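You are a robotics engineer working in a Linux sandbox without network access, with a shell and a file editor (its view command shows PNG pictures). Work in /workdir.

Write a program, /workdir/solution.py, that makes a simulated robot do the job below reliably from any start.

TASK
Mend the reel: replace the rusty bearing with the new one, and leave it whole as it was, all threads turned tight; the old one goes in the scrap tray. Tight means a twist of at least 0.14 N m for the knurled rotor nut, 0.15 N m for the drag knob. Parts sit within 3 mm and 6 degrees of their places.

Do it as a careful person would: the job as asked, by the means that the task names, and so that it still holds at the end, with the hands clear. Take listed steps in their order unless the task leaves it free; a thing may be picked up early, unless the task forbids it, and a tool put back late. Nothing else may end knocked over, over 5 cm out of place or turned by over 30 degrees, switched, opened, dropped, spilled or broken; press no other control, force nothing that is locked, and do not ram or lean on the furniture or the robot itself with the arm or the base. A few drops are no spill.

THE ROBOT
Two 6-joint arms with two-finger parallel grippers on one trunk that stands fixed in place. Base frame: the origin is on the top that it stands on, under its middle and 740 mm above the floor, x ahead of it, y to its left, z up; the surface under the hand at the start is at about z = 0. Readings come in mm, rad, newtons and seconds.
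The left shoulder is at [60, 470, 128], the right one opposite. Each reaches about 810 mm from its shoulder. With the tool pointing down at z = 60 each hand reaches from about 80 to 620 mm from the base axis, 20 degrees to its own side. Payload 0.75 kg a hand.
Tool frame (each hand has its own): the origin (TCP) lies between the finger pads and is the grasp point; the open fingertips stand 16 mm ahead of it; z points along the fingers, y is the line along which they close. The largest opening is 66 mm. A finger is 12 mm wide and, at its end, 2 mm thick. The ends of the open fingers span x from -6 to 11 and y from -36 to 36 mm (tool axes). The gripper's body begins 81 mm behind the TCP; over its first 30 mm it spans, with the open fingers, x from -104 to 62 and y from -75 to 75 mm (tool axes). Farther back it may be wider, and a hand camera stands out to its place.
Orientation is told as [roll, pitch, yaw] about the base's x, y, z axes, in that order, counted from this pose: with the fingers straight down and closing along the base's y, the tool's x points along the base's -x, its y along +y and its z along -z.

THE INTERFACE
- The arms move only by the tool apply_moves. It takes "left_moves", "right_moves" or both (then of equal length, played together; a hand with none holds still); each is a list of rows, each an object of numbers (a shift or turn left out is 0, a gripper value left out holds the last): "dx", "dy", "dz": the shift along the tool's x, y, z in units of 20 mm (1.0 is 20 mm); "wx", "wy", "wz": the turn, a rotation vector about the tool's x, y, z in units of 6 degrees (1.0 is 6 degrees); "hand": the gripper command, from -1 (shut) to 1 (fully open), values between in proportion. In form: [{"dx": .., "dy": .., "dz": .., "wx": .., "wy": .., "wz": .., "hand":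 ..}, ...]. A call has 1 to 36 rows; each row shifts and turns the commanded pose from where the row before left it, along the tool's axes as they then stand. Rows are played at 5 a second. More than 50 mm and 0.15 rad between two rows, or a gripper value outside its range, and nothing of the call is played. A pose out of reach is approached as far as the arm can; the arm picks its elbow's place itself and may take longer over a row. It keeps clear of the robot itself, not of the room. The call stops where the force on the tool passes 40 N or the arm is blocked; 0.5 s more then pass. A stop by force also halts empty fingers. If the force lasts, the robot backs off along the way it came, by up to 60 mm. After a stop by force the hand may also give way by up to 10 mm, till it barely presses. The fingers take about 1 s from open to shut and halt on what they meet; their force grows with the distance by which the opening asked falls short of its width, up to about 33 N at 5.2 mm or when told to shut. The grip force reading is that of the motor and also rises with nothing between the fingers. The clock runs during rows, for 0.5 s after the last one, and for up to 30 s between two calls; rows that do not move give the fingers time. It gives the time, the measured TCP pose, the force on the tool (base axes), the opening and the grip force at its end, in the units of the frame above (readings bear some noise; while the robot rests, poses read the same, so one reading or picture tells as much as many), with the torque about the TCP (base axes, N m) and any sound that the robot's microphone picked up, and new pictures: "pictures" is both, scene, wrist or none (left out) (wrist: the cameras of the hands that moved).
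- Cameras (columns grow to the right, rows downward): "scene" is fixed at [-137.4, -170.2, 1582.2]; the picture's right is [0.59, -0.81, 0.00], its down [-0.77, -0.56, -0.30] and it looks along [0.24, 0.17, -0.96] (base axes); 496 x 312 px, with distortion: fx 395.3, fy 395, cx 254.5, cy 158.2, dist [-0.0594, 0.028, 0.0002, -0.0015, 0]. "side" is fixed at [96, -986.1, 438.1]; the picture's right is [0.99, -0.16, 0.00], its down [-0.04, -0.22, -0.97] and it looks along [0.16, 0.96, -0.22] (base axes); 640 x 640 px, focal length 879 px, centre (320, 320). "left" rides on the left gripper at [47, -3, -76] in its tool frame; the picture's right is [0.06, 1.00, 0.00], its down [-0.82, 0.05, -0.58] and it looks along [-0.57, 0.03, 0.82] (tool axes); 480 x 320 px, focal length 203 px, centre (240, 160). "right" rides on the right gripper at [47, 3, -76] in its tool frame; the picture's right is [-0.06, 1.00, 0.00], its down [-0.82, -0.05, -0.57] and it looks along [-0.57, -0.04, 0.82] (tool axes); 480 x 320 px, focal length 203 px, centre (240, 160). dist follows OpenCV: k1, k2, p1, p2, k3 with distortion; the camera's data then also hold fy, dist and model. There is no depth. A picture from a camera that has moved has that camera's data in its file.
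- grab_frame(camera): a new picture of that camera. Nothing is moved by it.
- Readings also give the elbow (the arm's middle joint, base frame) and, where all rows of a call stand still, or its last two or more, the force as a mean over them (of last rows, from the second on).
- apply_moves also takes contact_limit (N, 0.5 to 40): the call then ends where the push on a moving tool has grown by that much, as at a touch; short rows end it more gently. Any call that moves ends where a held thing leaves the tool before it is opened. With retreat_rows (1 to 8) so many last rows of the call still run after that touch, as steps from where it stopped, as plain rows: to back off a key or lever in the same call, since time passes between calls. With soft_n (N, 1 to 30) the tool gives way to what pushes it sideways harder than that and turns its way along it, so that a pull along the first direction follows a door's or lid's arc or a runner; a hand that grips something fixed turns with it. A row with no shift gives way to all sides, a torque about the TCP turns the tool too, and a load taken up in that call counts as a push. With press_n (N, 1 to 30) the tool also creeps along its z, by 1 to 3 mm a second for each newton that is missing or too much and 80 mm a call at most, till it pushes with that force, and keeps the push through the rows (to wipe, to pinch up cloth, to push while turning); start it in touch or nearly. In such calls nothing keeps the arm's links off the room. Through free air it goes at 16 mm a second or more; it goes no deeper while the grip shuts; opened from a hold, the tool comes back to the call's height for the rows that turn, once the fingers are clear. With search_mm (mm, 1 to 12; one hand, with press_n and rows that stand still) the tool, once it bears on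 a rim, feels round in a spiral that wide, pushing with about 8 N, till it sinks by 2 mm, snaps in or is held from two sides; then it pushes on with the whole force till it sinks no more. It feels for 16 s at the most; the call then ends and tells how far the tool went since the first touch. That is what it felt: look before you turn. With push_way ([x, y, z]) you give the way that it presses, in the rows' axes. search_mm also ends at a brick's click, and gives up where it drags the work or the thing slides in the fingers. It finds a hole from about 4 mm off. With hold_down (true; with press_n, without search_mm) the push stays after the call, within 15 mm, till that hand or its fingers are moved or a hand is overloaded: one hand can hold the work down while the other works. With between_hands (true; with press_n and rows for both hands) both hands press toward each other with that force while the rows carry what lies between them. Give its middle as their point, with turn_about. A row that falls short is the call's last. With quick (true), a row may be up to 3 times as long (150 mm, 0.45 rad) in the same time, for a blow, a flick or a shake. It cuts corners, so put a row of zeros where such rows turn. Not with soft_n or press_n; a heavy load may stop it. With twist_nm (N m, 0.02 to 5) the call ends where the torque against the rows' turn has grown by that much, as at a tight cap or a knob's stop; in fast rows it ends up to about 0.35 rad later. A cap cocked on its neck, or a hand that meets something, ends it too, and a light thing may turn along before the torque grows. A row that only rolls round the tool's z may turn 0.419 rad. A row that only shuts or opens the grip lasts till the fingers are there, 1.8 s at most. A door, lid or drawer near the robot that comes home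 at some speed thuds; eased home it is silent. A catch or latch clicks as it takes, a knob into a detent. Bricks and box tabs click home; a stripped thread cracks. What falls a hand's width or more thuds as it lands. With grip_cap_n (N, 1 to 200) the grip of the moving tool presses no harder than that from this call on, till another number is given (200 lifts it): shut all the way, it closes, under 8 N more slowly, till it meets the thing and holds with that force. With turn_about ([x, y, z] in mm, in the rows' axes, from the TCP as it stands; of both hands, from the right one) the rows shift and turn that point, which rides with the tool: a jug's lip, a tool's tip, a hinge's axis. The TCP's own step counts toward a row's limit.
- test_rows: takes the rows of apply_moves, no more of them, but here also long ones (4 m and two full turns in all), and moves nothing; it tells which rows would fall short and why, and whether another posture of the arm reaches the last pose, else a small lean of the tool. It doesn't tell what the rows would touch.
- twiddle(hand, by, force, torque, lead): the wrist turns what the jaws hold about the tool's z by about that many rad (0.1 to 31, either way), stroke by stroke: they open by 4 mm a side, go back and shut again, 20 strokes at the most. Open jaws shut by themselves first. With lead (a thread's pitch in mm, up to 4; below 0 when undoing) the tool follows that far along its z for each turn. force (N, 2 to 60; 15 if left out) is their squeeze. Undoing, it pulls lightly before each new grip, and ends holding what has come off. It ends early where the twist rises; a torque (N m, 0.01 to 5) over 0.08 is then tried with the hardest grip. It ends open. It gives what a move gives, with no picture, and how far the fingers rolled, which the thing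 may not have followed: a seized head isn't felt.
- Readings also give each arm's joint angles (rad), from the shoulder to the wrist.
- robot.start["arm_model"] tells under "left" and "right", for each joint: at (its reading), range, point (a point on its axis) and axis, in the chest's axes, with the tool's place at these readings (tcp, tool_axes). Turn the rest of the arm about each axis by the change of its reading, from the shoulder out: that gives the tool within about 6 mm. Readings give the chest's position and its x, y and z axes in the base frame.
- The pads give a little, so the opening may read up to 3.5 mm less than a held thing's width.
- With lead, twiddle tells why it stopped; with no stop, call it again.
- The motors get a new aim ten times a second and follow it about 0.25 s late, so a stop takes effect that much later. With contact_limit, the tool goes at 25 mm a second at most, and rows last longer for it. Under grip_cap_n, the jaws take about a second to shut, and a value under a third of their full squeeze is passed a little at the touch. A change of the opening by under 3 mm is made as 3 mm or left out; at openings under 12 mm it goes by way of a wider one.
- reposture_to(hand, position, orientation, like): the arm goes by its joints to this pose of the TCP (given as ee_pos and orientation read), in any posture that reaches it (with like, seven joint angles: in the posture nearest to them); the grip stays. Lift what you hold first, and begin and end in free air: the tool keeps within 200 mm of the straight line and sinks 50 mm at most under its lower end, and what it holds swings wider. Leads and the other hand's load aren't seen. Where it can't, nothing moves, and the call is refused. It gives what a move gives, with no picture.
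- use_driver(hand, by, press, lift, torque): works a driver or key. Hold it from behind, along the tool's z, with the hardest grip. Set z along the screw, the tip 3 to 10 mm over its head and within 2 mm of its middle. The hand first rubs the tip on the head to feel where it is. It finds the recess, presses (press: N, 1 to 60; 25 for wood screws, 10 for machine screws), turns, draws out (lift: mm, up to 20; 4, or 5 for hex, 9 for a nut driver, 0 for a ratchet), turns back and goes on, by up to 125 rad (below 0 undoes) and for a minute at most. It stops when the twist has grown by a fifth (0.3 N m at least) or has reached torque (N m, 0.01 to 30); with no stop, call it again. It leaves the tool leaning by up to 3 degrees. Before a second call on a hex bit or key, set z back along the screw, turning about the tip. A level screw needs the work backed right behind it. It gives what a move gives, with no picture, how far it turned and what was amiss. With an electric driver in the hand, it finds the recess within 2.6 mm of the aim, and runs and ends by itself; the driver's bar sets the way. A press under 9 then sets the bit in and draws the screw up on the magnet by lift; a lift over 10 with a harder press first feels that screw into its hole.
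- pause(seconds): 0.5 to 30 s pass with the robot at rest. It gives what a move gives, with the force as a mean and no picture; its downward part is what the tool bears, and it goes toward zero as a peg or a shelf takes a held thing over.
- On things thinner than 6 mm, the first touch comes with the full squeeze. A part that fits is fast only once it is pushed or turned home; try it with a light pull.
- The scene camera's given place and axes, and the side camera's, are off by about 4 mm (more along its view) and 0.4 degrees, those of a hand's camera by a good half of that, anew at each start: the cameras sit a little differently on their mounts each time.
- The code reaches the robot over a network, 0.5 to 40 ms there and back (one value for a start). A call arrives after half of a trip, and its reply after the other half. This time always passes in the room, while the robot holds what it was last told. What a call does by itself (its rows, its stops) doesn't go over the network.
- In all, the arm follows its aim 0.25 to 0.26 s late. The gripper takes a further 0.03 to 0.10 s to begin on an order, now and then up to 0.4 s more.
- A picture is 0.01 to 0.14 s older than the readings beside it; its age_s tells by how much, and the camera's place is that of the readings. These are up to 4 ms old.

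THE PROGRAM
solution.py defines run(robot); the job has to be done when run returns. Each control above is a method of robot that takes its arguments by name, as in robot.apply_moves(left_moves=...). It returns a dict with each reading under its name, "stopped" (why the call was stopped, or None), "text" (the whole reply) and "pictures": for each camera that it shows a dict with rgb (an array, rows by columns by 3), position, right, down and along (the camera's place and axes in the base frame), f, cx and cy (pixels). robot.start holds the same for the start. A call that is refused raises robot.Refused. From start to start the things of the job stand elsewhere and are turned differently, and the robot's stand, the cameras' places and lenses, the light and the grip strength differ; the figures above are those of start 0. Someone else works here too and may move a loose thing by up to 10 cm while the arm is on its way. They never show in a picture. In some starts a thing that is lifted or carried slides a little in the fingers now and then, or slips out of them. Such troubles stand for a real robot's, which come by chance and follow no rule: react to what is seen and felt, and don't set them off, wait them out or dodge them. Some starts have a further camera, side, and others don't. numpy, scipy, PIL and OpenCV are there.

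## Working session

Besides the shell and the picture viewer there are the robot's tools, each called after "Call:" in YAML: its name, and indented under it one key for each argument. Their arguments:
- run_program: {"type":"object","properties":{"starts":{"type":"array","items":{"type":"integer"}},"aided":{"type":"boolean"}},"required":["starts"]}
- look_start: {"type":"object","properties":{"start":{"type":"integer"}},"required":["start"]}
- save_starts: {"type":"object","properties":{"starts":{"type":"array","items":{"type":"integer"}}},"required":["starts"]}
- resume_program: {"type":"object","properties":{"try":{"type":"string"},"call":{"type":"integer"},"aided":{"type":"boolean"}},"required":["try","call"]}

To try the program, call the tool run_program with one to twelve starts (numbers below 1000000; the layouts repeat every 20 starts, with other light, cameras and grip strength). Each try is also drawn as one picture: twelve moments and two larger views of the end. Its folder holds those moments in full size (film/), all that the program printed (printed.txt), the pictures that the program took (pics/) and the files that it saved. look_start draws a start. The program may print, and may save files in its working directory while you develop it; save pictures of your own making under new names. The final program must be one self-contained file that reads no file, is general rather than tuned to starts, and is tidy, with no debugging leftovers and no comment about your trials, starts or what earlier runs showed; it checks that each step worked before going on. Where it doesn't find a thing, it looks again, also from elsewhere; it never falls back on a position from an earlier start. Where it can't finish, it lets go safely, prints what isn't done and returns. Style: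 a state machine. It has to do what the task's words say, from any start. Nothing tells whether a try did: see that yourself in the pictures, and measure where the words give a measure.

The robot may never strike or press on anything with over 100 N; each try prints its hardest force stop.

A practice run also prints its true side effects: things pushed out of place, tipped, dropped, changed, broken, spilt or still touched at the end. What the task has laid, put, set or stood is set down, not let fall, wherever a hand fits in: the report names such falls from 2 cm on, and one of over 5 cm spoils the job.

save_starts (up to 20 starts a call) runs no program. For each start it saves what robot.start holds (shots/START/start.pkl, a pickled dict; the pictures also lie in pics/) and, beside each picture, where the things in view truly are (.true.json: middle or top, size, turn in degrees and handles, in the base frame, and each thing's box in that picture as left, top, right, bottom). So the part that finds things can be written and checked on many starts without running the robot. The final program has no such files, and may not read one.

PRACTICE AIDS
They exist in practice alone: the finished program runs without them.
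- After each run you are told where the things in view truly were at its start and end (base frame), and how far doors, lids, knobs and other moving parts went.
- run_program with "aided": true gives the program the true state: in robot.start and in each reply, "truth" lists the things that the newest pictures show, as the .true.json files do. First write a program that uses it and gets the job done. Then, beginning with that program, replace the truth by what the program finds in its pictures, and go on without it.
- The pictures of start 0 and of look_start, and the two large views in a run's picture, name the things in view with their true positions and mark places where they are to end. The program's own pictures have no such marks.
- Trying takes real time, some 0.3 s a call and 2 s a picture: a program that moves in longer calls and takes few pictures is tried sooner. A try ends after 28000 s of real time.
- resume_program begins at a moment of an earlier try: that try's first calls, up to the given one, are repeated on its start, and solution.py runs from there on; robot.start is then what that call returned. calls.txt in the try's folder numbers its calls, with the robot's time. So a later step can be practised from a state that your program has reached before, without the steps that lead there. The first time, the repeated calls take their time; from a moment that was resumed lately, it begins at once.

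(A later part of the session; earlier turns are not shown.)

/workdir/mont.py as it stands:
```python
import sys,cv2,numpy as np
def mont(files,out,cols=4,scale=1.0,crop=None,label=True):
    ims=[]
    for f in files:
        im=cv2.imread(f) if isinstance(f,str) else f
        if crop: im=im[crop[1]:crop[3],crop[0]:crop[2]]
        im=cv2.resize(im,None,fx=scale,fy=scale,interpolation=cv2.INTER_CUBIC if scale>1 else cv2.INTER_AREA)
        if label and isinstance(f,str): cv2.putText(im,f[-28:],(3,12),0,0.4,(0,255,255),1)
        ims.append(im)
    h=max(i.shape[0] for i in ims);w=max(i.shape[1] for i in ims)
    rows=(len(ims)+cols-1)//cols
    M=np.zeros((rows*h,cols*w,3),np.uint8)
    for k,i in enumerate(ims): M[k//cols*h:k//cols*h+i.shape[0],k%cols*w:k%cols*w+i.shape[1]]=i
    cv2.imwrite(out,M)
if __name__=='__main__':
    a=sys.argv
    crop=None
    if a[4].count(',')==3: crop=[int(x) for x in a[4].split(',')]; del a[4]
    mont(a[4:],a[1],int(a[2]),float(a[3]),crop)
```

```bash
cd /workdir; cat src/60_bench.py; cat g3.py; cat dev.py
```

```text
# ---------------------------------------------------------------- what stands where, and how to keep clear of it

def hand_points(width):
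    """Points on a hand's surface, in the tool frame."""
    fingers = [(x, side * (width / 2 + y), 16 - h) for side in (-1, 1) for h in (0, 8, 18, 30, 45, 60, 78)
               for x in np.linspace(-1.5 - 0.365 * h, min(8.2 + 0.2 * h, 18), 3) for y in (0, 2.5 + min(0.44 * h, 27))]
    boxes = (((-34, 16), (-75, 75), 78), ((16, 62), (-13, 13), 62), ((-104, -34), (-25, 25), 88))
    return np.vstack([fingers] + [grid(x, y, 13, -h) for x, y, h in boxes] + [border(x, y, 20, -h - 35) for x, y, h in boxes])


def clearance(arm, stations, points, solids):
    """The arm's least distance from the solids at each station; far below zero where it does not reach."""
    limbs, reached = arm.limbs(stations)
    position, axes = station_poses(stations)
    gaps = np.where(reached, 100.0, -1000.0)
    for solid in solids:
        gaps = np.minimum(gaps, solid.distance(limbs).min(1) - 32)
        near = reached & (solid.distance(position) < 200)
        surface = points @ axes[near].transpose(0, 2, 1) + position[near, None]
        gaps[near] = np.minimum(gaps[near], solid.distance(surface).min(1))
    return gaps


def along(stations, step):
    """Evenly spaced stations on the straight lines from the first given one through the others."""
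    legs = [np.linspace(a, b, int(max(norm((b - a)[:3]) / step, abs(b - a)[3:].max() * 275 / step)) + 2)[1:]
            for a, b in zip(stations, stations[1:])]
    return np.vstack(legs)


def route(arm, goal, points, solids, margin):
    """The lowest way to the goal that keeps the margin, or as much of it as its two ends keep."""
    start, shoulder = arm.station, arm.linkage.shoulder[:2]
    ends = np.clip(clearance(arm, np.array([start, goal]), points, solids) - 1, -5, margin)
    ways = [[goal]] if norm((goal - start)[:2]) < 20 or min(start[2], goal[2]) > 100 else []
    for z, radius in itertools.product((100, 130, 170, 210, 240, 270, 300, 330), (None, 330, 230)):
        up, over = (arm.within_reach(at_height(end, max(z, end[2]))) for end in (start, goal))
        middle = (up + over) / 2
        if radius:
            middle[:2] = shoulder + (middle[:2] - shoulder) * radius / norm(middle[:2] - shoulder)
        ways.append([up, middle, over, goal])
    best, most = None, -np.inf
    for way in ways:
        way = np.vstack([arm.within_reach(along([start] + way, 30))[:-1], goal])
        stations = along([start, *way], 11)
        wanted = np.minimum(*(np.minimum(end + 0.25 * norm(stations[:, :3] - at[:3]), margin)
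                              for end, at in zip(ends, (start, goal))))
        gaps = clearance(arm, stations, points, solids)
        spare = (gaps - wanted)[norm(stations[:, :3] - start[:3]) > 8].min(initial=0)
        if spare > most:
            best, most = way, spare
        if spare >= 0:
            break
    if most < 4 - margin:
        raise Trouble(f"the {arm.side} arm has no clear way")
    return best


class Bench:
    """Where the things of the job are known to be."""

    OPEN = 16       # the fingers open this much wider than a part
    HOVER = 65      # they come down to it from this height over its grip

    def __init__(self):
        self.stack, self.new = reel_parts()
        self.old = self.stack[0]
        self.whole = [self.new] + self.stack[1:]
        self.parts = self.stack + [self.new]
        self.reel = self.tray = self.leaflet = None

    def home(self, part, over=0.0):
        return self.reel @ upright(0, 0, part.seat + over)

    def take(self, part):
        """Notes that the part is in a hand."""
        self.stack = [other for other in self.stack if other is not part]
        part.place, part.home = "hand", False

    def mount(self, part, over):
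        """Notes that the part is on the shaft, so far over its seat."""
        self.stack.append(part)
        part.place, part.pose = "shaft", self.home(part, over)

    def next_part(self):
        """The part that is to go onto the shaft now, if any is."""
        return self.whole[len(self.stack)] if self.old.place == "tray" and self.stack != self.whole else None

    def undone(self):
        return (["the rusty bearing is not in the tray"] * (self.old.place != "tray")
                + [f"the {part.name} is not at its place" + " and tight" * (part.thread > 0)
                   for part in self.whole if not part.home])

    def solids(self, without=None):
        solids = [Solid(upright(0, 0), (-40, 0), (0, 0), 50, 900)]
        solids += [Solid(upright(60, y), radius=105, top=30) for y in (-470, 470)]
        for pose, shape in ((self.reel, stand_solids), (self.tray, tray_solids), (self.leaflet, leaflet_solids)):
            solids += shape(pose) if pose else []
        for part in self.parts:
            if part.pose and part is not without and part.place not in ("hand", "lost"):
                solids.append(part.solid(part.pose))
        return solids

    def in_tray(self, point):
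        return bool(self.tray) and (abs(self.tray.local(point)[:2]) < (57, 47)).all()

    def ground(self, point):
        """The point of the table, the plate or the tray's floor that lies under this one."""
        on_plate = stand_solids(self.reel)[0].distance(point * [1, 1, 0]) < 0
        return vec(*point[:2], PLATE_TOP if on_plate else TRAY_FLOOR if self.in_tray(point) else 0)

    def mask(self, view):
        """Blinds a view to the tall things and to the parts whose places are known."""
        for solid in self.solids():
            if solid.top > 10 and not self.in_tray(solid.pose.p) or solid.radius > 10:
                view.cover(solid.corners())

    def reel_outline(self, eye):
        """The stand, and the spool's rim while that is on the shaft."""
        outline = stand_outline(eye)
        cylinders = [(0, 0, 28.5, 30, 95), (100, 0, 13.5, 0, 146)]
        for part in self.parts:
            if part.pose and part.place != "lost":
                cylinders += part.cylinders(self.reel.local(part.pose.p))
            if part.name == "spool" and part in self.stack:
                outline = outline + ring(28.9, 171.3, 60)
        return outline[~hidden(eye, outline.points, cylinders)]

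    def grasps(self, arm, part, pose, lean=0.0, yaws=None):
        """Stations at which the fingers would stand round the part, and the clearance of the way down to each."""
        if yaws is None:
            turn = np.arctan2(pose.R[1, 0], pose.R[0, 0])
            yaws = turn + (vec(0, np.pi) if isinstance(part, Rotor) else np.arange(0, 2 * np.pi, np.pi / 12))
        way = arm.bearing(pose.p)
        stations = np.array([grasp_station(part, pose, way + wrap(yaw - way), lean) for yaw in yaws])
        column = np.vstack([raised(stations, by) for by in (0, 20, 40, self.HOVER)])
        gaps = clearance(arm, column, hand_points(opening(part)), self.solids(without=part))
        return stations, gaps.reshape(4, -1).min(0)

    def best_grasp(self, arm, part, pose, yaw, lean=0.0):
        """The roomiest grasp, turned as little from yaw as may be, and its clearance."""
        stations, gaps = self.grasps(arm, part, pose, lean)
        best = np.argmax(np.minimum(gaps, 14) - 1.5 * abs(stations[:, 3] - yaw))
        return stations[best], gaps[best]

    def free_spot(self, part, turn, takers, cost):
        """The cheapest place on the table with room for the part and for each (arm, lean, yaws) that handles it."""
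        spots = grid((-10, 450), (-400, 600), 16)
        room = np.min([solid.distance(spots) for solid in self.solids(without=part)], 0) - part.solid(upright(0, 0)).radius
        for other in self.parts:
            if other is self.new and other is not part and other.place == "table" and other.pose:
                room = np.minimum(room, norm((spots - other.pose.p)[:, :2]) - 70 - part.width / 2)
        if self.tray:
            room[norm((spots - self.tray.p)[:, :2]) < 70] = -1
        for arm, lean, _ in takers:
            out = norm((spots - arm.linkage.shoulder)[:, :2])
            room[(out < 180) | (out > 580 + 200 * abs(lean))] = -1
        order = np.argsort(cost(spots))
        for margin in (22, 14, 7):
            for spot in spots[order][room[order] > margin]:
                pose = upright(*spot, turn)
                if all(self.grasps(arm, part, pose, lean, yaws)[1].max() > min(margin, 16) for arm, lean, yaws in takers):
                    return pose
        raise Trouble(f"there is no room on the table for the {part.name}")


def opening(part):
    return min(part.width + Bench.OPEN, 66)


def grasp_station(part, pose, yaw, lean=0.0):
    """Threaded parts are taken on the wrist's axis, the others nearer the middle of the fingertips."""
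    tips = vec(3 if lean else 0 if part.thread else 1.2, 0, 16)
    return np.r_[pose.p + UP * (part.grip - 16) - tool_pose(np.zeros(3), yaw, lean).apply(tips), yaw, lean]
from dev import *
ims=[]
cases=(('019_start9',85,100,'drag knob'),('019_start9',257,272,'rotor nut'),('019_start9',350,362,'rusty bearing'),('019_start12',80,95,'drag knob'),('019_start10',118,131,'drag pack'),('019_start11',240,250,'rotor nut'),('019_start9',128,143,'drag pack'),('019_start9',170,185,'spool'),('019_start9',307,322,'rotor'))
sel=[int(x) for x in sys.argv[1:]] or range(len(cases))
for run,lo,hi,name in [cases[i] for i in sel]:
    job=ck(run,lo); b=job.bench; st,new=reel_parts()
    for p in b.parts:
        q=[q for q in st+[new] if q.name==p.name][0]
        for k in ('rings','body','tilts'): setattr(p,k,getattr(q,k))
    part=[p for p in b.parts if p.name==name][0]; part.place='lost'
    for n,a,v,r in views(run,job):
        if not lo<=n<=hi: continue
        t=time.time(); b.mask(v); ch=Chart(a.tool.p); F=[(part.fit_resting(v,b.ground(p),0.2*part.width),p) for p in ch.spots(v,part.width)]
        F.sort(key=lambda f:-f[0].merit)
        print(run[-7:],n,name,'%.1fs'%(time.time()-t),' | '.join('%s t%.0f s%.2f n%d m%.0f'%(np.int32(part.middle(f.pose)),np.degrees(np.arccos(f.pose.R[2,2])),f.support,f.count,f.merit) for f,p in F[:3]))
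        im=draw(v,[shown(v,part.outline,f.pose) for f,p in F[:3]],scale=1,text='%s %d'%(run[-7:],n)); im[v.blind>0]//=2; ims.append(cv2.resize(im,None,fx=.8,fy=.8,interpolation=cv2.INTER_AREA))
while len(ims)%5: ims.append(0*ims[0])
cv2.imwrite('v/a.jpg',np.vstack([np.hstack(ims[i:i+5]) for i in range(0,len(ims),5)]))
import glob,pickle,sys,time
for f in sorted(glob.glob('/workdir/src/*.py')): exec(compile(open(f).read(),f,'exec'))
from mont import mont
np.set_printoptions(precision=2,suppress=True,linewidth=200)
def load(r): return pickle.load(open(f'/workdir/runs/{r}/log.pkl','rb'))
def rpy2R(o): return Rotation.from_euler('xyz',o).as_matrix()@TOOL_DOWN
def frames(run,h='left'):
    out=[]
    for i,(n,k,r,c) in enumerate(load(run)):
        if 'left_ee_pos' in r: last=r
        if h in r['pictures']: out.append((i,View(r['pictures'][h]),Pose(np.array(last[h+'_ee_pos'],float),rpy2R(last[h+'_orientation'])),last,r))
    return out
def draw(v,sets,scale=2,crop=None,text=''):
    im=cv2.resize(np.uint8(v.rgb[...,::-1]),None,fx=scale,fy=scale,interpolation=cv2.INTER_CUBIC)
    for P,col in zip(sets,((0,255,255),(255,0,255),(255,255,0),(0,255,0))):
        for u in P:
            if abs(u).max()<2000: cv2.circle(im,tuple(int(x) for x in np.round(((u+.5)*scale-.5)*16)),14,col,-1,cv2.LINE_AA,4)
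    if crop: im=im[crop[1]*scale:crop[3]*scale,crop[0]*scale:crop[2]*scale].copy()
    cv2.putText(im,text,(4,16),0,.5,(0,255,255),1); return im
def shown(v,shape,pose):
    u=v.project(pose.apply(shape(pose.local(v.pose.p)).points)); return u[v.sees(u)]
def gn(f,z,width,n=2,eps=1e-4):
    """f(z)->(pixel residuals, prior residuals)"""
    for _ in range(n):
        r,p=f(z); r0=np.r_[r,p]; Jm=np.stack([(np.concatenate(f(z+eps*e))-r0)/eps for e in np.eye(len(z))],1); d=np.zeros(len(z))
        for k in range(6):
            w=np.r_[1/(1+((r0+Jm@d)[:len(r)]/width)**2),np.ones(len(p))]
            H=Jm.T*w@Jm; d=-np.linalg.solve(H,Jm.T@(w*r0))
        z=z+d
    return z,f(z)[0],H
def calls(run):
    out=[]
    with open(f'/workdir/runs/{run}/log.pk','rb') as f:
        while True:
            try: out.append(pickle.load(f))
            except Exception: return out
def decoded(r):
    r=dict(r); r['pictures']={c:dict(p,rgb=cv2.imdecode(p['rgb'],1)) for c,p in r['pictures'].items()}; return r
import types as _types
_mod=_types.ModuleType('sol'); sys.modules['sol']=_mod
for _n,_c in list(globals().items()):
    if isinstance(_c,type): setattr(_mod,_n,_c)
def ck(run,n=None):
    fs=sorted(glob.glob(f'/workdir/runs/{run}/ck/*.pk'),key=lambda f:int(f.split('/')[-1].split('_')[0]))
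    if n is not None: fs=[f for f in fs if int(f.split('/')[-1].split('_')[0])<=n]
    return pickle.load(open(fs[-1],'rb'))[1]
TN={'reel rotor':'rotor','loaded spool':'spool','knurled rotor nut':'rotor nut'}
def truth(r,job):
    """true foot poses of parts, in the base frame"""
    out={}
    for t in r.get('truth',[]):
        n=TN.get(t['name'],t['name']); P=[p for p in job.bench.parts if p.name==n]
        if not P: continue
        c=np.array(t['centre'])-[0,0,P[0].height/2]; a=np.radians(t['yaw'])
        if n=='rotor': c=c-16*vec(np.cos(a),np.sin(a),0)
        out[n]=(upright(*c,a+np.pi/2),t['tilt'])
    return out
def views(run,job=None):
    job=job or ck(run)
    for n,name,k,r in calls(run):
        if name!='apply_moves': continue
        for a in job.arms:
            if a.side in r['pictures']:
                r=decoded(r); a.readings=r; v=View(r['pictures'][a.side]); v.pose=a.calibration.camera(a.read); blind_fingers(v,a.tool,a.width)
                yield n,a,v,r
```

```bash
cd /workdir; cat src/70_job.py
```

```text
# ---------------------------------------------------------------- the job

class Job:
    """A state machine: each state is a method that does one step, checks it and returns the next state."""

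    STROKE = 300 * DEG
    TWIST = 0.3         # N m, read at the wrist: well over what counts as tight, with the wrist's friction
    PATIENCE = 12       # so often a part may be taken in hand
    MISHAPS = 25        # so many steps may go wrong

    def __init__(self, robot):
        self.robot, self.bench = robot, Bench()
        self.arms = [Arm(robot, side, robot.start) for side in ("left", "right")]
        self.main = self.helper = self.arm = None
        self.part = None    # the part being handled
        self.held = None    # its pose in the tool frame while it is held
        self.yaw = 0.0      # the hand's yaw for work on the shaft
        self.mishaps = 0

    def run(self, state=None):
        state = state or self.survey
        while state:
            try:
                state = self.step(state)
            except (Trouble, self.robot.Refused) as trouble:
                print(f"{state.__name__}: {trouble}")
                self.mishaps += 1
                if state == self.give_up:
                    break
                state = self.recover if self.mishaps < self.MISHAPS and self.arm else self.give_up

    def step(self, state):
        return state()

    # -------------------------------------------------- moving

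    def travel(self, goal, arm=None, margin=14.0):
        arm = arm or self.arm
        points = hand_points(arm.width)
        if self.held and arm is self.arm:
            points = np.vstack([points] + [solid.corners() for solid in self.part.solids(self.held)])
        arm.glide(*route(arm, goal, points, self.bench.solids(), margin))
        if norm((arm.station - goal)[:3]) > 20:
            raise Trouble(f"the {arm.side} arm did not get through")

    def rest(self, arm, swing=0.0):
        x, y, _ = arm.linkage.shoulder
        swing = -np.sign(y) * swing
        self.travel(vec(x + 250 * np.cos(swing), y + 250 * np.sin(swing), 330, swing, 0), arm, margin=30)

    def use(self, arm):
        """Makes this arm the working one."""
        if arm is not self.arm:
            self.rest(self.arm)
            self.arm = arm
        if not arm.calibrated:
            self.calibrate()

    def on_axis(self, z, yaw=None):
        return vec(*self.bench.reel.p[:2], z, self.yaw if yaw is None else yaw, 0)

    def at_shaft(self, point):
        return norm((point - self.bench.reel.p)[:2]) < 10 and point[2] > 80

    def rise(self):
        """Draws the hand straight up, out of whatever it is among."""
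        here = self.arm.station
        z = SHAFT_TOP + 32 if self.at_shaft(here[:3]) else 90
        self.arm.glide(self.arm.within_reach(at_height(here, max(z, here[2] + 10))), step=10)

    def close(self, force=200):
        self.arm.grip(0, force)
        if not self.part.fits(self.arm.width):
            raise Trouble(f"the fingers did not close on the {self.part.name}")

    def release(self):
        self.held = None
        self.arm.grip(opening(self.part))

    def take_thread(self, yaw, force):
        """Rolls the open hand to this yaw and takes the threaded part anew."""
        arm, part = self.arm, self.part
        if arm.width < opening(part) - 4:
            self.release()
        arm.roll(yaw - arm.station[3])
        arm.settle(self.on_axis(part.pose.p[2] + part.grip, yaw), 1.0)
        self.close(force)

    def turn_thread(self, angle, **options):
        """Turns the held part, anticlockwise from above; tells whether the twist ended that."""
        arm, part = self.arm, self.part
        before = arm.station[3]
        ended = arm.roll(angle, **options)
        over = part.pose.p[2] - part.seat + PITCH * (arm.station[3] - before) / (2 * np.pi)
        part.pose = self.bench.home(part, np.clip(over, 0, part.thread))
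        return ended

    # -------------------------------------------------- looking

    def look(self):
        """A picture from the working hand; the reel, where it is in view, corrects the arm's calibration."""
        arm, reel = self.arm, self.bench.reel
        view, calibration = arm.look(), arm.calibration
        if self.held:
            self.part.pose = arm.tool @ self.held
        if not arm.calibrated:
            fingers = fit(view, lambda eye: finger_outline(arm.width), arm.tool, calibration.doubt(arm.read, arm.tool, True), 500, 3)
            calibration.learn(arm.read, view, fingers)
            view.pose = calibration.camera(arm.read)
        blind_fingers(view, arm.tool, arm.width)
        self.reel_seen = False
        if view.sees(view.project(reel.apply(self.bench.reel_outline(reel.local(view.pose.p)).points))).sum() > 70:
            effort = (400, 3) if arm.calibrated else (4000, 8)
            found = fit(view, self.bench.reel_outline, reel, calibration.doubt(arm.read, reel), *effort)
            self.reel_seen = found.support > 0.5
            before = arm.tool
            if self.reel_seen:
                calibration.learn(arm.read, view, found, reel)
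                view.pose = calibration.camera(arm.read)
            self.note("reel", found, view, self.bench.reel_outline, arm.tool.minus(before))
        return view

    def note(self, *what):
        pass

    def sight(self, view, guess, cov):
        """The pose of the part, which stands still near the guess, or None."""
        part = self.part
        found = fit(view, part.outline, guess, cov + self.arm.calibration.doubt(self.arm.read, guess), 1500, 6)
        self.note(part.name, found, view, part.outline, found.pose.minus(guess))
        return found.pose if found.support > 0.55 and found.count > 30 else None

    def check_hold(self):
        """Measures how the part lies in the fingers; it can slide between them and swing about their tips."""
        part, view, tool = self.part, self.look(), self.arm.tool
        if not part.fits(self.arm.width):
            raise Trouble(f"the {part.name} has left the fingers")
        guess = tool @ self.held
        ways = np.kron(np.eye(2), tool.R)
        ways[:3, 4] = np.cross(tool.R[:, 1], guess.p - tool.apply(16 * UP))
        fits = []
        for slide, swing, samples in ((2, 3 * DEG, 1500), (5, 12 * DEG, 6000)):
            cov = ways @ spread(slide, 0.4, slide, 0.5 * DEG, swing, part.keyed * 2 * DEG + 1e-3) @ ways.T
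            fits.append(fit(view, part.outline, guess, cov, samples, 6))
            self.note("held " + part.name, fits[-1], view, part.outline, fits[-1].pose.minus(guess))
            if fits[-1].support > 0.7:
                break
        found = max(fits, key=lambda found: found.merit)
        if found.support < 0.45:
            raise Trouble(f"the {part.name} is not made out in the fingers")
        self.held, part.pose = tool.inverse() @ found.pose, found.pose

    def sight_on_shaft(self, doubt=3.0):
        """Looks from above the shaft how far over its seat the part stands; None if it is not seen."""
        arm, part = self.arm, self.part
        above = self.on_axis(max(SHAFT_TOP, part.pose.p[2] + part.height) + 30, arm.station[3])
        arm.glide(above, step=12) if self.at_shaft(arm.station[:3]) else self.travel(np.r_[above[:3], self.yaw, 0])
        arm.settle(np.r_[above[:3], arm.station[3], 0], 1.5)
        pose = self.sight(self.look(), part.pose, spread(0.4, 0.4, doubt, DEG, DEG, part.keyed * 3 * DEG + 1e-3))
        return pose and pose.p[2] - part.seat

    # -------------------------------------------------- states

    def survey(self):
        """Finds the things in the scene camera's pictures; the arms swing so that they hide nothing for good."""
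        bench = self.bench
        picture = dict(self.robot.start["pictures"]["scene"])
        for swing in (0, 70 * DEG, 35 * DEG):
            for arm in self.arms:
                self.rest(arm, swing)
            picture["rgb"] = np.maximum(picture["rgb"], self.robot.grab_frame(camera="scene")["pictures"]["scene"]["rgb"])
            if swing:
                view = View(picture)
                found = {name: pattern.spot(view) for name, pattern in PATTERNS.items()}
                if all(found.values()):
                    break
        if not found["reel"]:
            raise Trouble("the reel is not found")
        bench.reel, bench.tray, bench.leaflet, bench.new.pose = (found[name] for name in ("reel", "tray", "leaflet", "new bearing"))
        for part in bench.stack:
            part.pose = bench.home(part)
        bench.reel = fit(view, bench.reel_outline, bench.reel, spread(6, 6, 0.01, 1e-4, 1e-4, 4 * DEG), 500, 4).pose
        for part in bench.stack:
            part.pose = bench.home(part)
        self.main, self.helper = sorted(self.arms, key=lambda arm: norm(arm.linkage.shoulder - bench.reel.p))
        self.arm = self.helper
        way, turn = self.main.bearing(bench.reel.p), np.arctan2(bench.reel.R[1, 0], bench.reel.R[0, 0])
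        self.yaw = way + wrap(2 * (turn - way)) / 2
        self.use(self.main)
        return self.choose

    def calibrate(self):
        """Looks at the reel from several sides to learn where the working hand and its camera truly are."""
        arm, reel = self.arm, self.bench.reel
        way = arm.bearing(reel.p)
        if arm is self.main:
            views = ((30, 310, 0), (0, 280, 130), (0, 280, -130), (150, 170, 0), (0, 260, -50), (0, 250, 60))
        else:
            views = ((130, 290, 0), (150, 220, 40), (180, 140, -30), (180, 140, 25))
        arm.grip(66)
        seen = 0
        for back, z, turn in views:
            station = arm.within_reach(vec(*reel.p[:2] - back * vec(np.cos(way), np.sin(way)), z, way + turn * DEG, 0))
            if clearance(arm, station[None], hand_points(66), self.bench.solids())[0] > 15:
                self.travel(station, margin=14 if seen else 35)
                self.look()
                seen += self.reel_seen
        if seen < 2:
            raise Trouble(f"the {arm.side} camera does not make out the reel")
        arm.calibrated = True

    def choose(self):
        """Picks the next part to handle."""
        bench = self.bench
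        lost = [part for part in bench.parts if part.place == "lost"]
        if lost:
            self.part, state = lost[0], self.search
        elif bench.old.place == "shaft" or bench.stack and not bench.stack[-1].home:
            self.part, state = bench.stack[-1], self.reach_round
        elif bench.old.place != "tray":
            self.part, state = bench.old, self.pick_up
        elif bench.stack != bench.whole:
            self.part, state = bench.whole[len(bench.stack)], self.pick_up
        else:
            return self.withdraw
        self.part.handled += 1
        return state if self.part.handled <= self.PATIENCE else self.give_up

    def reach_round(self):
        """Brings the open fingers down round the topmost part on the shaft."""
        self.use(self.main)
        arm, part = self.arm, self.part
        self.release()
        over = self.sight_on_shaft()
        if over is None and not part.home:
            part.place = "lost"
            self.bench.stack.remove(part)
            return self.choose
        grasp = grasp_station(part, part.pose, self.yaw)
        arm.glide(at_height(grasp, part.pose.p[2] + part.top + 24), step=10)
        arm.settle(at_height(grasp, arm.station[2]), 0.8)
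        if arm.creep(grasp, step=6, lag=5):
            raise Trouble(f"the fingers do not get round the {part.name}")
        arm.settle(grasp, 0.7)
        if part.thread and part.pose.p[2] < part.seat + part.thread + 4:
            return self.unscrew if self.bench.old.place == "shaft" else self.screw_on
        self.close()
        return self.lift_off

    def unscrew(self):
        """Undoes the whole length of the thread, stroke by stroke."""
        part = self.part
        first = self.arm.bearing(self.bench.reel.p) - self.STROKE / 2
        turns = max(part.seat + part.thread - part.pose.p[2], 0) / PITCH + 0.5
        part.home = False
        for stroke in range(int(np.ceil(turns * 2 * np.pi / self.STROKE))):
            self.take_thread(first, 25 if stroke else 200)
            self.turn_thread(self.STROKE)
            self.note("stroke", stroke)
        self.close()
        return self.lift_off

    def lift_off(self):
        """Draws the part up off the shaft; a thread that still holds it is undone further."""
        arm, part, bench = self.arm, self.part, self.bench
        self.held = self.held or arm.tool.inverse() @ part.pose
        foot = arm.tool.apply(self.held.p)
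        top = raised(arm.station, max(SHAFT_TOP + 16 - foot[2], 10))
        top[:2] += bench.reel.p[:2] - foot[:2]
        part.home = False
        if part.thread and arm.creep(raised(top, arm.station[2] + 10 - top[2]), step=2.5, lag=3.5):
            raise Trouble(f"the thread still holds the {part.name}")
        bench.take(part)
        if arm.creep(top, step=8, lag=7):
            raise Trouble(f"the {part.name} sticks on the shaft")
        arm.glide(np.r_[top[:3], self.yaw, 0])
        self.check_hold()
        return self.deliver

    def tilt_in_hand(self):
        """The lean at which the held part hangs upright."""
        return station_of(self.held.inverse(), 0)[4]

    def deliver(self):
        """Decides where the held part goes."""
        bench, part = self.bench, self.part
        if part is bench.old:
            return self.scrap if self.reaches_tray(self.arm, self.tilt_in_hand()) else self.put_down
        if bench.next_part() is part and self.arm is self.main and abs(self.tilt_in_hand()) < 5 * DEG:
            return self.slide_on
        return self.put_down

    def tray_floor(self):
        return self.bench.tray @ upright(0, 0, TRAY_FLOOR)

    def reaches_tray(self, arm, lean=0.0):
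        return self.bench.grasps(arm, self.bench.old, self.tray_floor(), lean)[1].max() > 6

    def station_for(self, pose, yaw):
        """The station that holds the part upright with its foot at this pose."""
        lean = self.tilt_in_hand()
        return np.r_[pose.p - tool_pose(np.zeros(3), yaw, lean).apply(self.held.p), yaw, lean]

    def put_down(self):
        """Stands the part on a free spot from which the arm that needs it next can take it."""
        arm, part, bench = self.arm, self.part, self.bench
        lean, turn = self.tilt_in_hand(), np.arctan2(bench.reel.R[1, 0], bench.reel.R[0, 0])
        lean *= abs(lean) > 5 * DEG
        if part in (bench.old, bench.new):
            taker = self.main if part is bench.new or self.reaches_tray(self.main) else self.helper
            spot = bench.free_spot(part, turn, [(arm, lean, None), (taker, 0, None)],
                                   lambda spots: np.maximum(*(norm(spots - a.linkage.shoulder) for a in (arm, taker)))
                                   if arm is not taker else norm(spots - part.pose.p))
            yaw = bench.best_grasp(arm, part, spot, arm.station[3], lean)[0][3]
        else:
            yaw, side = self.yaw, np.sign(arm.linkage.shoulder[1])
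            spot = bench.free_spot(part, turn, [(arm, lean, [yaw]), (self.main, 0, [yaw])],
                                   lambda spots: norm(spots - bench.reel.p) + 3 * np.maximum(80 - side * spots[:, 1], 0))
        self.set_down(spot, yaw, "table")
        return self.choose

    def set_down(self, spot, yaw, place):
        arm, part = self.arm, self.part
        self.travel(raised(self.station_for(spot, yaw), 45))
        self.check_hold()
        station = self.station_for(spot, yaw)
        arm.glide(raised(station, 14), step=10)
        if not arm.creep(raised(station, -12), lag=3.5):
            raise Trouble(f"the {part.name} finds no ground")
        self.note("down", (arm.tool @ self.held).minus(spot))
        foot = arm.tool.apply(self.held.p)
        part.pose, part.place = Pose(vec(*foot[:2], spot.p[2]), spot.R), place
        self.release()
        arm.glide(raised(arm.station, 25), step=8)
        arm.glide(raised(station, Bench.HOVER))
        pose = self.sight(self.look(), part.pose, self.standing(2))
        part.pose, part.place = pose or part.pose, place if pose else "lost"

    def standing(self, doubt, turn=4 * DEG):
        return spread(doubt, doubt, 1, 0.3 * DEG, 0.3 * DEG, self.part.keyed * turn + 1e-3)

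    def scrap(self):
        """Stands the rusty bearing in the tray."""
        arm, bench = self.arm, self.bench
        station = bench.best_grasp(arm, self.part, self.tray_floor(), arm.station[3], self.tilt_in_hand())[0]
        self.travel(arm.within_reach(at_height(station, 150)))
        view = self.look()
        found = fit(view, tray_outline, bench.tray, spread(5, 5, 1, 0.3 * DEG, 0.3 * DEG, 4 * DEG) + arm.calibration.doubt(arm.read, bench.tray))
        self.note("tray", found, view, tray_outline, found.pose.minus(bench.tray))
        if found.support < 0.4:
            raise Trouble("the tray is not where it was")
        bench.tray = found.pose
        self.set_down(self.tray_floor(), station[3], "tray")
        return self.choose

    def plan_grasp(self):
        """The arm and the station for taking the part from the table; upright and by the arm that needs it, if may be."""
        part = self.part
        first = self.helper if part is self.bench.old and not self.reaches_tray(self.main) else self.main
        second = self.helper if first is self.main else self.main
        options = []
        for arm, lean in itertools.product((first, second), vec(0, 15, -15, 25, -25, 35, -35) * DEG):
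            yaw = self.yaw if arm is self.main else arm.bearing(part.pose.p)
            station, gap = self.bench.best_grasp(arm, part, part.pose, yaw, lean)
            options.append((min(gap, 9) - 3 * (arm is second or lean != 0) - 2 * abs(lean) - 0.3 * (arm is second), arm, station, gap))
            if options[0][0] >= 9:
                break
        _, arm, station, gap = max(options, key=lambda option: option[0])
        self.note("grasp", arm.side, station, gap)
        if gap < 1:
            raise Trouble(f"no hand gets at the {part.name}")
        return arm, station

    def search(self):
        """Looks for the part round its last place, from where the hand is and then from above."""
        arm, part, bench = self.arm, self.part, self.bench
        last = upright(*part.pose.p[:2], 0, part.pose.minus(upright(0, 0))[5])
        for turn in (None, 0, 60, -60):
            if turn is not None:
                self.travel(arm.within_reach(vec(*last.p[:2], 240, arm.bearing(last.p) + turn * DEG, 0)))
            view = self.look()
            for other in bench.parts:
                if other is not part and other.pose:
                    view.cover(other.solids(other.pose)[0].corners())
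            found = fit(view, part.outline, last, self.standing(55, 15 * DEG), 20000, 12)
            self.note("search", found, view, part.outline, found.pose.minus(last))
            if found.support > 0.7 and found.count > 40:
                part.pose, part.place = found.pose, "table"
                return self.choose
        return self.give_up

    def pick_up(self):
        """Takes the part from the table, looking again on the way down."""
        part = self.part
        arm, grasp = self.plan_grasp()
        self.use(arm)
        self.release()
        for height, doubt in ((Bench.HOVER, 5), (part.top + 26 - part.grip, 2)):
            goal = raised(grasp, height)
            self.travel(goal) if doubt > 2 else arm.glide(goal, step=12)
            pose = self.sight(self.look(), part.pose, self.standing(doubt))
            if not pose:
                part.place = "lost"
                return self.choose
            turn = wrap(pose.minus(part.pose)[5])
            part.pose = pose
            grasp = grasp_station(part, pose, grasp[3] + turn, grasp[4])
        arm.settle(at_height(grasp, arm.station[2]), 0.8)
        if arm.creep(grasp, step=5):
            raise Trouble(f"the fingers do not get round the {part.name}")
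        arm.settle(grasp, 0.7)
        self.close()
        self.held = arm.tool.inverse() @ Pose(part.pose.p, rot(UP * pose.minus(upright(0, 0))[5]))
        self.held.p[1] = 0
        self.bench.take(part)
        arm.glide(raised(grasp, 40), step=10)
        self.check_hold()
        return self.deliver

    def slide_on(self):
        """Lowers the part over the shaft till it rests on its seat or on its thread."""
        arm, part, bench = self.arm, self.part, self.bench
        self.travel(self.station_for(bench.reel @ upright(0, 0, SHAFT_TOP + 16), self.yaw))
        self.check_hold()
        rest, rise = part.seat + part.thread, -6
        for radius, angle in [(0, 0)] + list(itertools.product((1.3, 2.6), vec(0, 180, 60, 240, 120, 300) * DEG)):
            if abs(self.tilt_in_hand()) > 9 * DEG:
                break
            goal = self.station_for(bench.home(part, -10), self.yaw) + radius * vec(np.cos(angle), np.sin(angle), 0, 0, 0)
            arm.settle(at_height(goal, arm.station[2] + rise), 0.5)
            arm.creep(goal)
            self.note("slide", radius, arm.tool.apply(self.held.p) - bench.home(part).p)
            if arm.tool.apply(self.held.p)[2] > rest + 2:
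                self.check_hold()
            if arm.tool.apply(self.held.p)[2] < rest + 3.5:
                bench.mount(part, part.thread)
                return self.screw_on if part.thread else self.let_go
            rise = 5
        raise Trouble(f"the {part.name} does not go onto the shaft")

    def screw_on(self):
        """Runs the part down its thread, with a grip so light that it slips at the seat."""
        arm, part = self.arm, self.part
        first = arm.bearing(self.bench.reel.p) + self.STROKE / 2
        for stroke in range(int(part.thread / PITCH * 2)):
            if not self.held:
                self.take_thread(first, 15)
            over = part.pose.p[2] - part.seat
            if over > part.thread - 1.3 * PITCH or not over:
                arm.glide(self.on_axis(arm.station[2] - 2, arm.station[3]), trust=0)
            ended = self.turn_thread(first - self.STROKE - arm.station[3], twist_nm=0.13, step=0.4 if over > 2 * PITCH else 0.17)
            self.note("screw", stroke, ended, over)
            self.release()
            if ended:
                return self.tighten
        raise Trouble(f"the {part.name} does not draw tight")

    def tighten(self):
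        """Turns on by degrees with a firm grip till the twist is reached."""
        arm, part = self.arm, self.part
        self.take_thread(self.yaw, 28)
        twists = []
        for _ in range(30):
            self.turn_thread(-1.5 * DEG)
            twists.append(arm.value("ft_torque")[2])
            if np.mean(twists[-2:]) > self.TWIST and len(twists) > 1:
                self.note("tight", twists, part.pose.p[2] - part.seat)
                part.pose = self.bench.home(part)
                return self.let_go
        self.note("not tight", twists)
        return self.screw_on

    def let_go(self):
        """Opens the fingers, rises and sees whether the part is at its place."""
        part = self.part
        self.release()
        over = self.sight_on_shaft()
        part.home = over is not None and over < 4.5
        if over is not None and not part.home:
            part.pose = self.bench.home(part, over)
        return self.choose

    def recover(self):
        """Gets the hand clear after a step that went wrong, and sees what has become of the part."""
        arm, part = self.arm, self.part
        if part and part.place == "hand":
            arm.grip(0)
            part.pose = arm.tool @ self.held
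            if part.fits(arm.width):
                if self.at_shaft(part.pose.p) and arm.creep(raised(arm.station, max(SHAFT_TOP + 16 - part.pose.p[2], 5)), step=5, lag=7):
                    self.bench.mount(part, arm.tool.apply(self.held.p)[2] - part.seat)
                    return self.recover
                self.rise()
                return self.put_down
            part.place = "lost"
        if part:
            self.release()
        self.rise()
        return self.choose

    def withdraw(self):
        self.rest(self.arm)
        print("The reel is whole again, with the new bearing in it and the rusty one in the tray.")

    def give_up(self):
        """Says what is left undone, sets down what is held and draws back."""
        print("Not done:", "; ".join(self.bench.undone()))
        if self.held and self.part.place == "hand":
            self.put_down()
        if self.arm:
            self.arm.grip(66)
            self.rise()
            self.rest(self.arm)


def run(robot):
    Job(robot).run()
```

```bash
cd /workdir; ls runs; ls runs/019* | head -40; ls shots | head -50
```

```text
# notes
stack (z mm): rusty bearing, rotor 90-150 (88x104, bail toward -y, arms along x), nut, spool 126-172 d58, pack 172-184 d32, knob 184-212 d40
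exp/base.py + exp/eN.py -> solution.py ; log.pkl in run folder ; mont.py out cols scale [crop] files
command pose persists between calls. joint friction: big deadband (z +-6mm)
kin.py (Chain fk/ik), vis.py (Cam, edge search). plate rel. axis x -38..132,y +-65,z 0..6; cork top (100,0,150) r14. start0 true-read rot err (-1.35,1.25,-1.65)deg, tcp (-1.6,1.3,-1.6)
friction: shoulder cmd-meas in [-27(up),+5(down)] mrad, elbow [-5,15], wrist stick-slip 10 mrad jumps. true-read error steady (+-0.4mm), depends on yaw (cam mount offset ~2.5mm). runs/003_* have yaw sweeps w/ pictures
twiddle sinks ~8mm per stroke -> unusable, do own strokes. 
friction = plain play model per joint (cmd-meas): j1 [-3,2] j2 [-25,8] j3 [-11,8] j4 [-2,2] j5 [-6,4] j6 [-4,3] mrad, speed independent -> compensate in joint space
exp/b1.py: class A joint-space controller works (0.6mm). knob pitch 1mm, >4 turns; grip cap 15 -> 13N, slips at ~17N pull; Fz reading +-4.5 friction, pull shows -12..-20. roll friction lag ~13mrad
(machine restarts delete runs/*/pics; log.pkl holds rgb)
run 007_start0 (exp/e6.py): knob,pack,spool off and parked ok (knob free after ~6 turns, 8 strokes of 300deg). nut z119-155 d28
run 008_start0 (resume, exp/e7.py): nut (pitch 1, 7 turns), rotor off (grip cup yaw 0, TCP z 117). rusty bearing z95-111. parking 122mm from axis -> body hit rotor. 
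shaft: brass sleeve d~11.5 to z~158, steel d~5 to z~194; palm seems to touch shaft tip at TCP z~117
002_start0
003_start0
003_start11
003_start9
004_start0
005_start0
006_start0
007_start0
008_start0
009_start0
010_start0
010_start11
010_start12
010_start13
010_start19
010_start36
011_start0
011_start12
012_start0
013_start0
014_start0
015_start0
016_start0
017_start1
017_start7
018_start0
018_start1
018_start2
018_start3
018_start4
018_start5
019_start10
019_start11
019_start12
019_start6
019_start8
019_start9
runs/019_start10:
calls.txt
ck
detail.txt
film
film.png
fr.pk
log.pk
o
pics
printed.txt
solution.py

runs/019_start11:
calls.txt
ck
detail.txt
film
film.png
fr.pk
log.pk
o
pics
printed.txt
solution.py

runs/019_start12:
calls.txt
ck
detail.txt
film
film.png
fr.pk
log.pk
o
pics
printed.txt
solution.py

runs/019_start6:
0
1
10
11
12
13
14
15
16
17
18
19
2
3
4
5
6
7
8
9
```

```bash
cd /workdir; time python g3.py 2>&1 | cut -c1-200
```

```text
_start9 88 drag knob 3.1s [317 252  14] t128 s0.89 n87 m53 | [420 126  23] t119 s0.64 n65 m23 | [387 117  27] t87 s0.81 n63 m21
_start9 90 drag knob 3.1s [317 252  15] t128 s0.89 n88 m53 | [377  62  22] t120 s0.74 n56 m22 | [418 125  22] t124 s0.57 n58 m20
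_start9 92 drag knob 3.4s [317 252  14] t128 s0.91 n91 m53 | [383 -83  17] t99 s0.92 n93 m45 | [395 -56  22] t99 s0.92 n61 m28
_start9 96 drag knob 3.1s [316 252  15] t128 s0.90 n89 m52 | [414 137  21] t128 s0.77 n78 m39 | [320 190  22] t121 s0.65 n66 m17
_start9 98 drag knob 3.2s [316 252  15] t128 s0.90 n87 m48 | [430 234  13] t134 s0.64 n41 m15 | [317 187  16] t120 s0.55 n55 m10
_start9 260 rotor nut 1.9s [ 74 137  13] t92 s0.88 n140 m74 | [285 -66  17] t86 s0.66 n99 m41 | [  2 -54  14] t86 s0.69 n87 m36
_start9 262 rotor nut 2.0s [322 151  18] t94 s0.63 n67 m33 | [291 -46  12] t94 s0.57 n92 m29 | [267  58  17] t103 s0.66 n75 m27
_start9 264 rotor nut 2.0s [ 91 142  15] t86 s0.66 n106 m48 | [261 173  15] t84 s0.60 n75 m23 | [49 31 12] t93 s0.52 n52 m18
_start9 268 rotor nut 2.1s [ 74 138  14] t88 s0.89 n147 m82 | [ -8 -54  12] t90 s0.67 n93 m43 | [ 291 -122   18] t93 s0.75 n82 m42
_start9 270 rotor nut 2.0s [ 74 138  13] t89 s0.80 n131 m64 | [296 -35  14] t88 s0.57 n95 m36 | [385 -56   6] t99 s0.64 n100 m31
_start9 353 rusty bearing 2.7s [282 -58  16] t102 s0.78 n99 m45 | [ 286 -111   16] t96 s0.64 n81 m29 | [352 169  23] t74 s0.63 n80 m27
_start9 355 rusty bearing 2.7s [389 -52  14] t88 s0.71 n90 m41 | [ 341 -143   11] t44 s0.90 n97 m38 | [ 375 -144   11] t43 s0.79 n100 m36
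_start9 357 rusty bearing 2.8s [ 287 -120   10] t97 s0.75 n97 m44 | [ 358 -142   10] t51 s0.80 n101 m30 | [284 -59  18] t89 s0.61 n73 m28
_start9 359 rusty bearing 2.8s [ 284 -126   18] t84 s0.78 n99 m56 | [285 -65  17] t94 s0.77 n96 m50 | [286 -90  17] t88 s0.80 n102 m46
start12 82 drag knob 3.4s [331 247  13] t128 s0.85 n83 m44 | [445 150  14] t123 s0.63 n64 m24 | [395 151  25] t92 s0.65 n66 m22
start12 84 drag knob 3.3s [330 247  14] t128 s0.83 n83 m46 | [425 149  16] t114 s0.74 n75 m27 | [386 155  22] t125 s0.60 n61 m23
start12 86 drag knob 3.2s [331 247  15] t128 s0.88 n85 m45 | [398 176  28] t78 s0.73 n65 m22 | [386 120  19] t87 s0.82 n40 m18
start12 90 drag knob 3.3s [330 248  14] t128 s0.87 n85 m43 | [366 175  24] t118 s0.80 n80 m31 | [382 166  22] t122 s0.82 n69 m31
start12 92 drag knob 3.3s [329 248  15] t128 s0.87 n84 m47 | [402 322  13] t132 s0.58 n35 m12 | [524 245  21] t31 s0.57 n39 m9
start10 120 drag pack 2.3s [280 260   5] t0 s0.84 n51 m25 | [402 137  22] t86 s0.61 n63 m23 | [308 294  14] t101 s0.70 n54 m19
start10 122 drag pack 2.3s [268 162  15] t94 s0.95 n62 m29 | [396 130  20] t100 s0.71 n67 m28 | [292 290  15] t89 s0.69 n75 m26
start10 124 drag pack 2.3s [ 213 -107   16] t93 s0.77 n80 m28 | [141 -72  15] t98 s0.71 n74 m23 | [416 113  22] t94 s0.62 n65 m19
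start10 128 drag pack 2.3s [311 294  14] t98 s0.82 n85 m45 | [280 261  13] t25 s0.98 n59 m31 | [421 124  18] t44 s0.79 n82 m22
start10 130 drag pack 2.3s [280 262  13] t26 s0.98 n57 m28 | [301 288  14] t92 s0.60 n50 m18 | [422 219  11] t37 s0.56 n58 m11
start11 242 rotor nut 2.0s [ 86 163  18] t180 s0.92 n110 m59 | [ 167 -123   14] t89 s0.61 n97 m32 | [268  73  24] t74 s0.63 n74 m28
start11 244 rotor nut 2.1s [ 227 -135   19] t85 s0.52 n76 m26 | [482 112  13] t90 s0.48 n80 m22 | [179 -98  12] t86 s0.49 n81 m19
start11 246 rotor nut 2.0s [ 86 163  18] t180 s0.94 n113 m63 | [ -9 -57  17] t84 s0.66 n109 m39 | [45 39 13] t89 s0.80 n69 m22
_start9 131 drag pack 2.4s [309 -32  16] t88 s0.81 n62 m33 | [141 239   6] t0 s1.00 n60 m32 | [ 297 -112   17] t38 s0.72 n75 m26
_start9 133 drag pack 2.4s [141 240   5] t0 s0.76 n66 m36 | [417 135  18] t41 s0.94 n89 m35 | [347 163  22] t95 s0.62 n65 m29
_start9 135 drag pack 2.5s [ 15 -45  15] t88 s0.82 n71 m40 | [-21 -63  16] t90 s0.74 n77 m39 | [141 240   6] t0 s0.86 n75 m37
_start9 139 drag pack 2.6s [296 -49  16] t30 s0.86 n90 m44 | [141 240   6] t0 s0.86 n74 m40 | [264  59  18] t40 s0.80 n83 m37
_start9 141 drag pack 2.6s [141 240   6] t0 s0.92 n78 m41 | [344 -49  12] t26 s0.86 n82 m39 | [267  64  18] t36 s0.79 n76 m34
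_start9 173 spool 1.7s [227 247  23] t0 s0.94 n77 m33 | [376 147  34] t90 s0.65 n55 m22 | [360 150  33] t95 s0.68 n55 m22
_start9 175 spool 1.6s [227 247  23] t0 s1.00 n74 m37 | [227 247  23] t0 s0.99 n73 m31 | [137 530  26] t97 s1.00 n54 m30
_start9 177 spool 1.7s [227 247  23] t0 s0.94 n79 m42 | [227 247  23] t0 s0.95 n80 m37 | [384 149  34] t92 s0.65 n48 m24
_start9 181 spool 1.7s [227 247  23] t0 s0.96 n73 m32 | [452 113  33] t89 s0.61 n71 m26 | [353 152  35] t90 s0.63 n49 m21
_start9 183 spool 1.7s [227 247  23] t0 s0.93 n71 m40 | [330 149  34] t92 s0.65 n42 m21 | [427 127  37] t91 s0.53 n66 m18
_start9 310 rotor 3.1s [152  81  30] t0 s0.85 n126 m69 | [ 295 -109   33] t0 s0.39 n66 m4 | [284 -52  33] t0 s0.39 n57 m3
_start9 312 rotor 3.1s [152  80  30] t0 s0.93 n137 m78 | [384  67  36] t0 s0.58 n54 m16 | [381 149  36] t0 s0.52 n48 m6
_start9 314 rotor 3.0s [153  80  30] t0 s0.85 n126 m60 | [-60 -48  30] t0 s0.56 n89 m30 | [315 -13  29] t0 s0.44 n38 m5
_start9 318 rotor 2.9s [152  81  30] t0 s0.76 n127 m56 | [35 28 30] t0 s0.58 n18 m2 | [288 -56  33] t0 s0.36 n48 m0
_start9 320 rotor 3.1s [152  81  29] t0 s0.81 n117 m59 | [ 303 -123   29] t0 s0.39 n60 m4 | [274 -45  33] t0 s0.37 n58 m3
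real	1m49.689s
user	1m49.546s
sys	0m0.316s
```

View /workdir/start0/pics/000_scene.png

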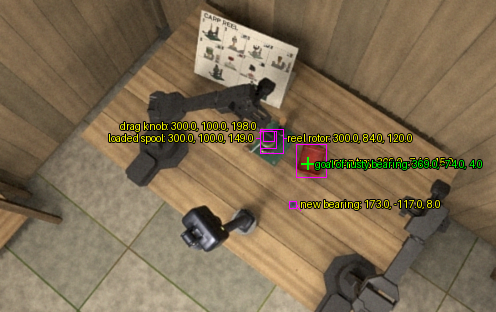

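View /workdir/start0/pics/000_side.png

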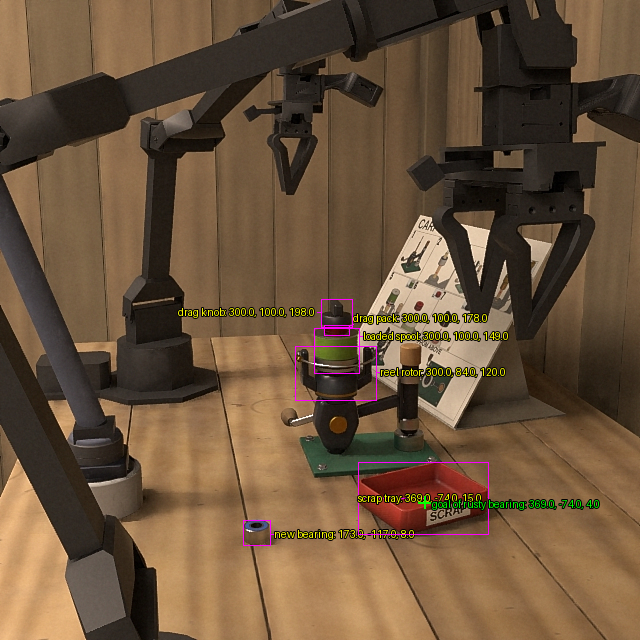

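View /workdir/v/a.jpg

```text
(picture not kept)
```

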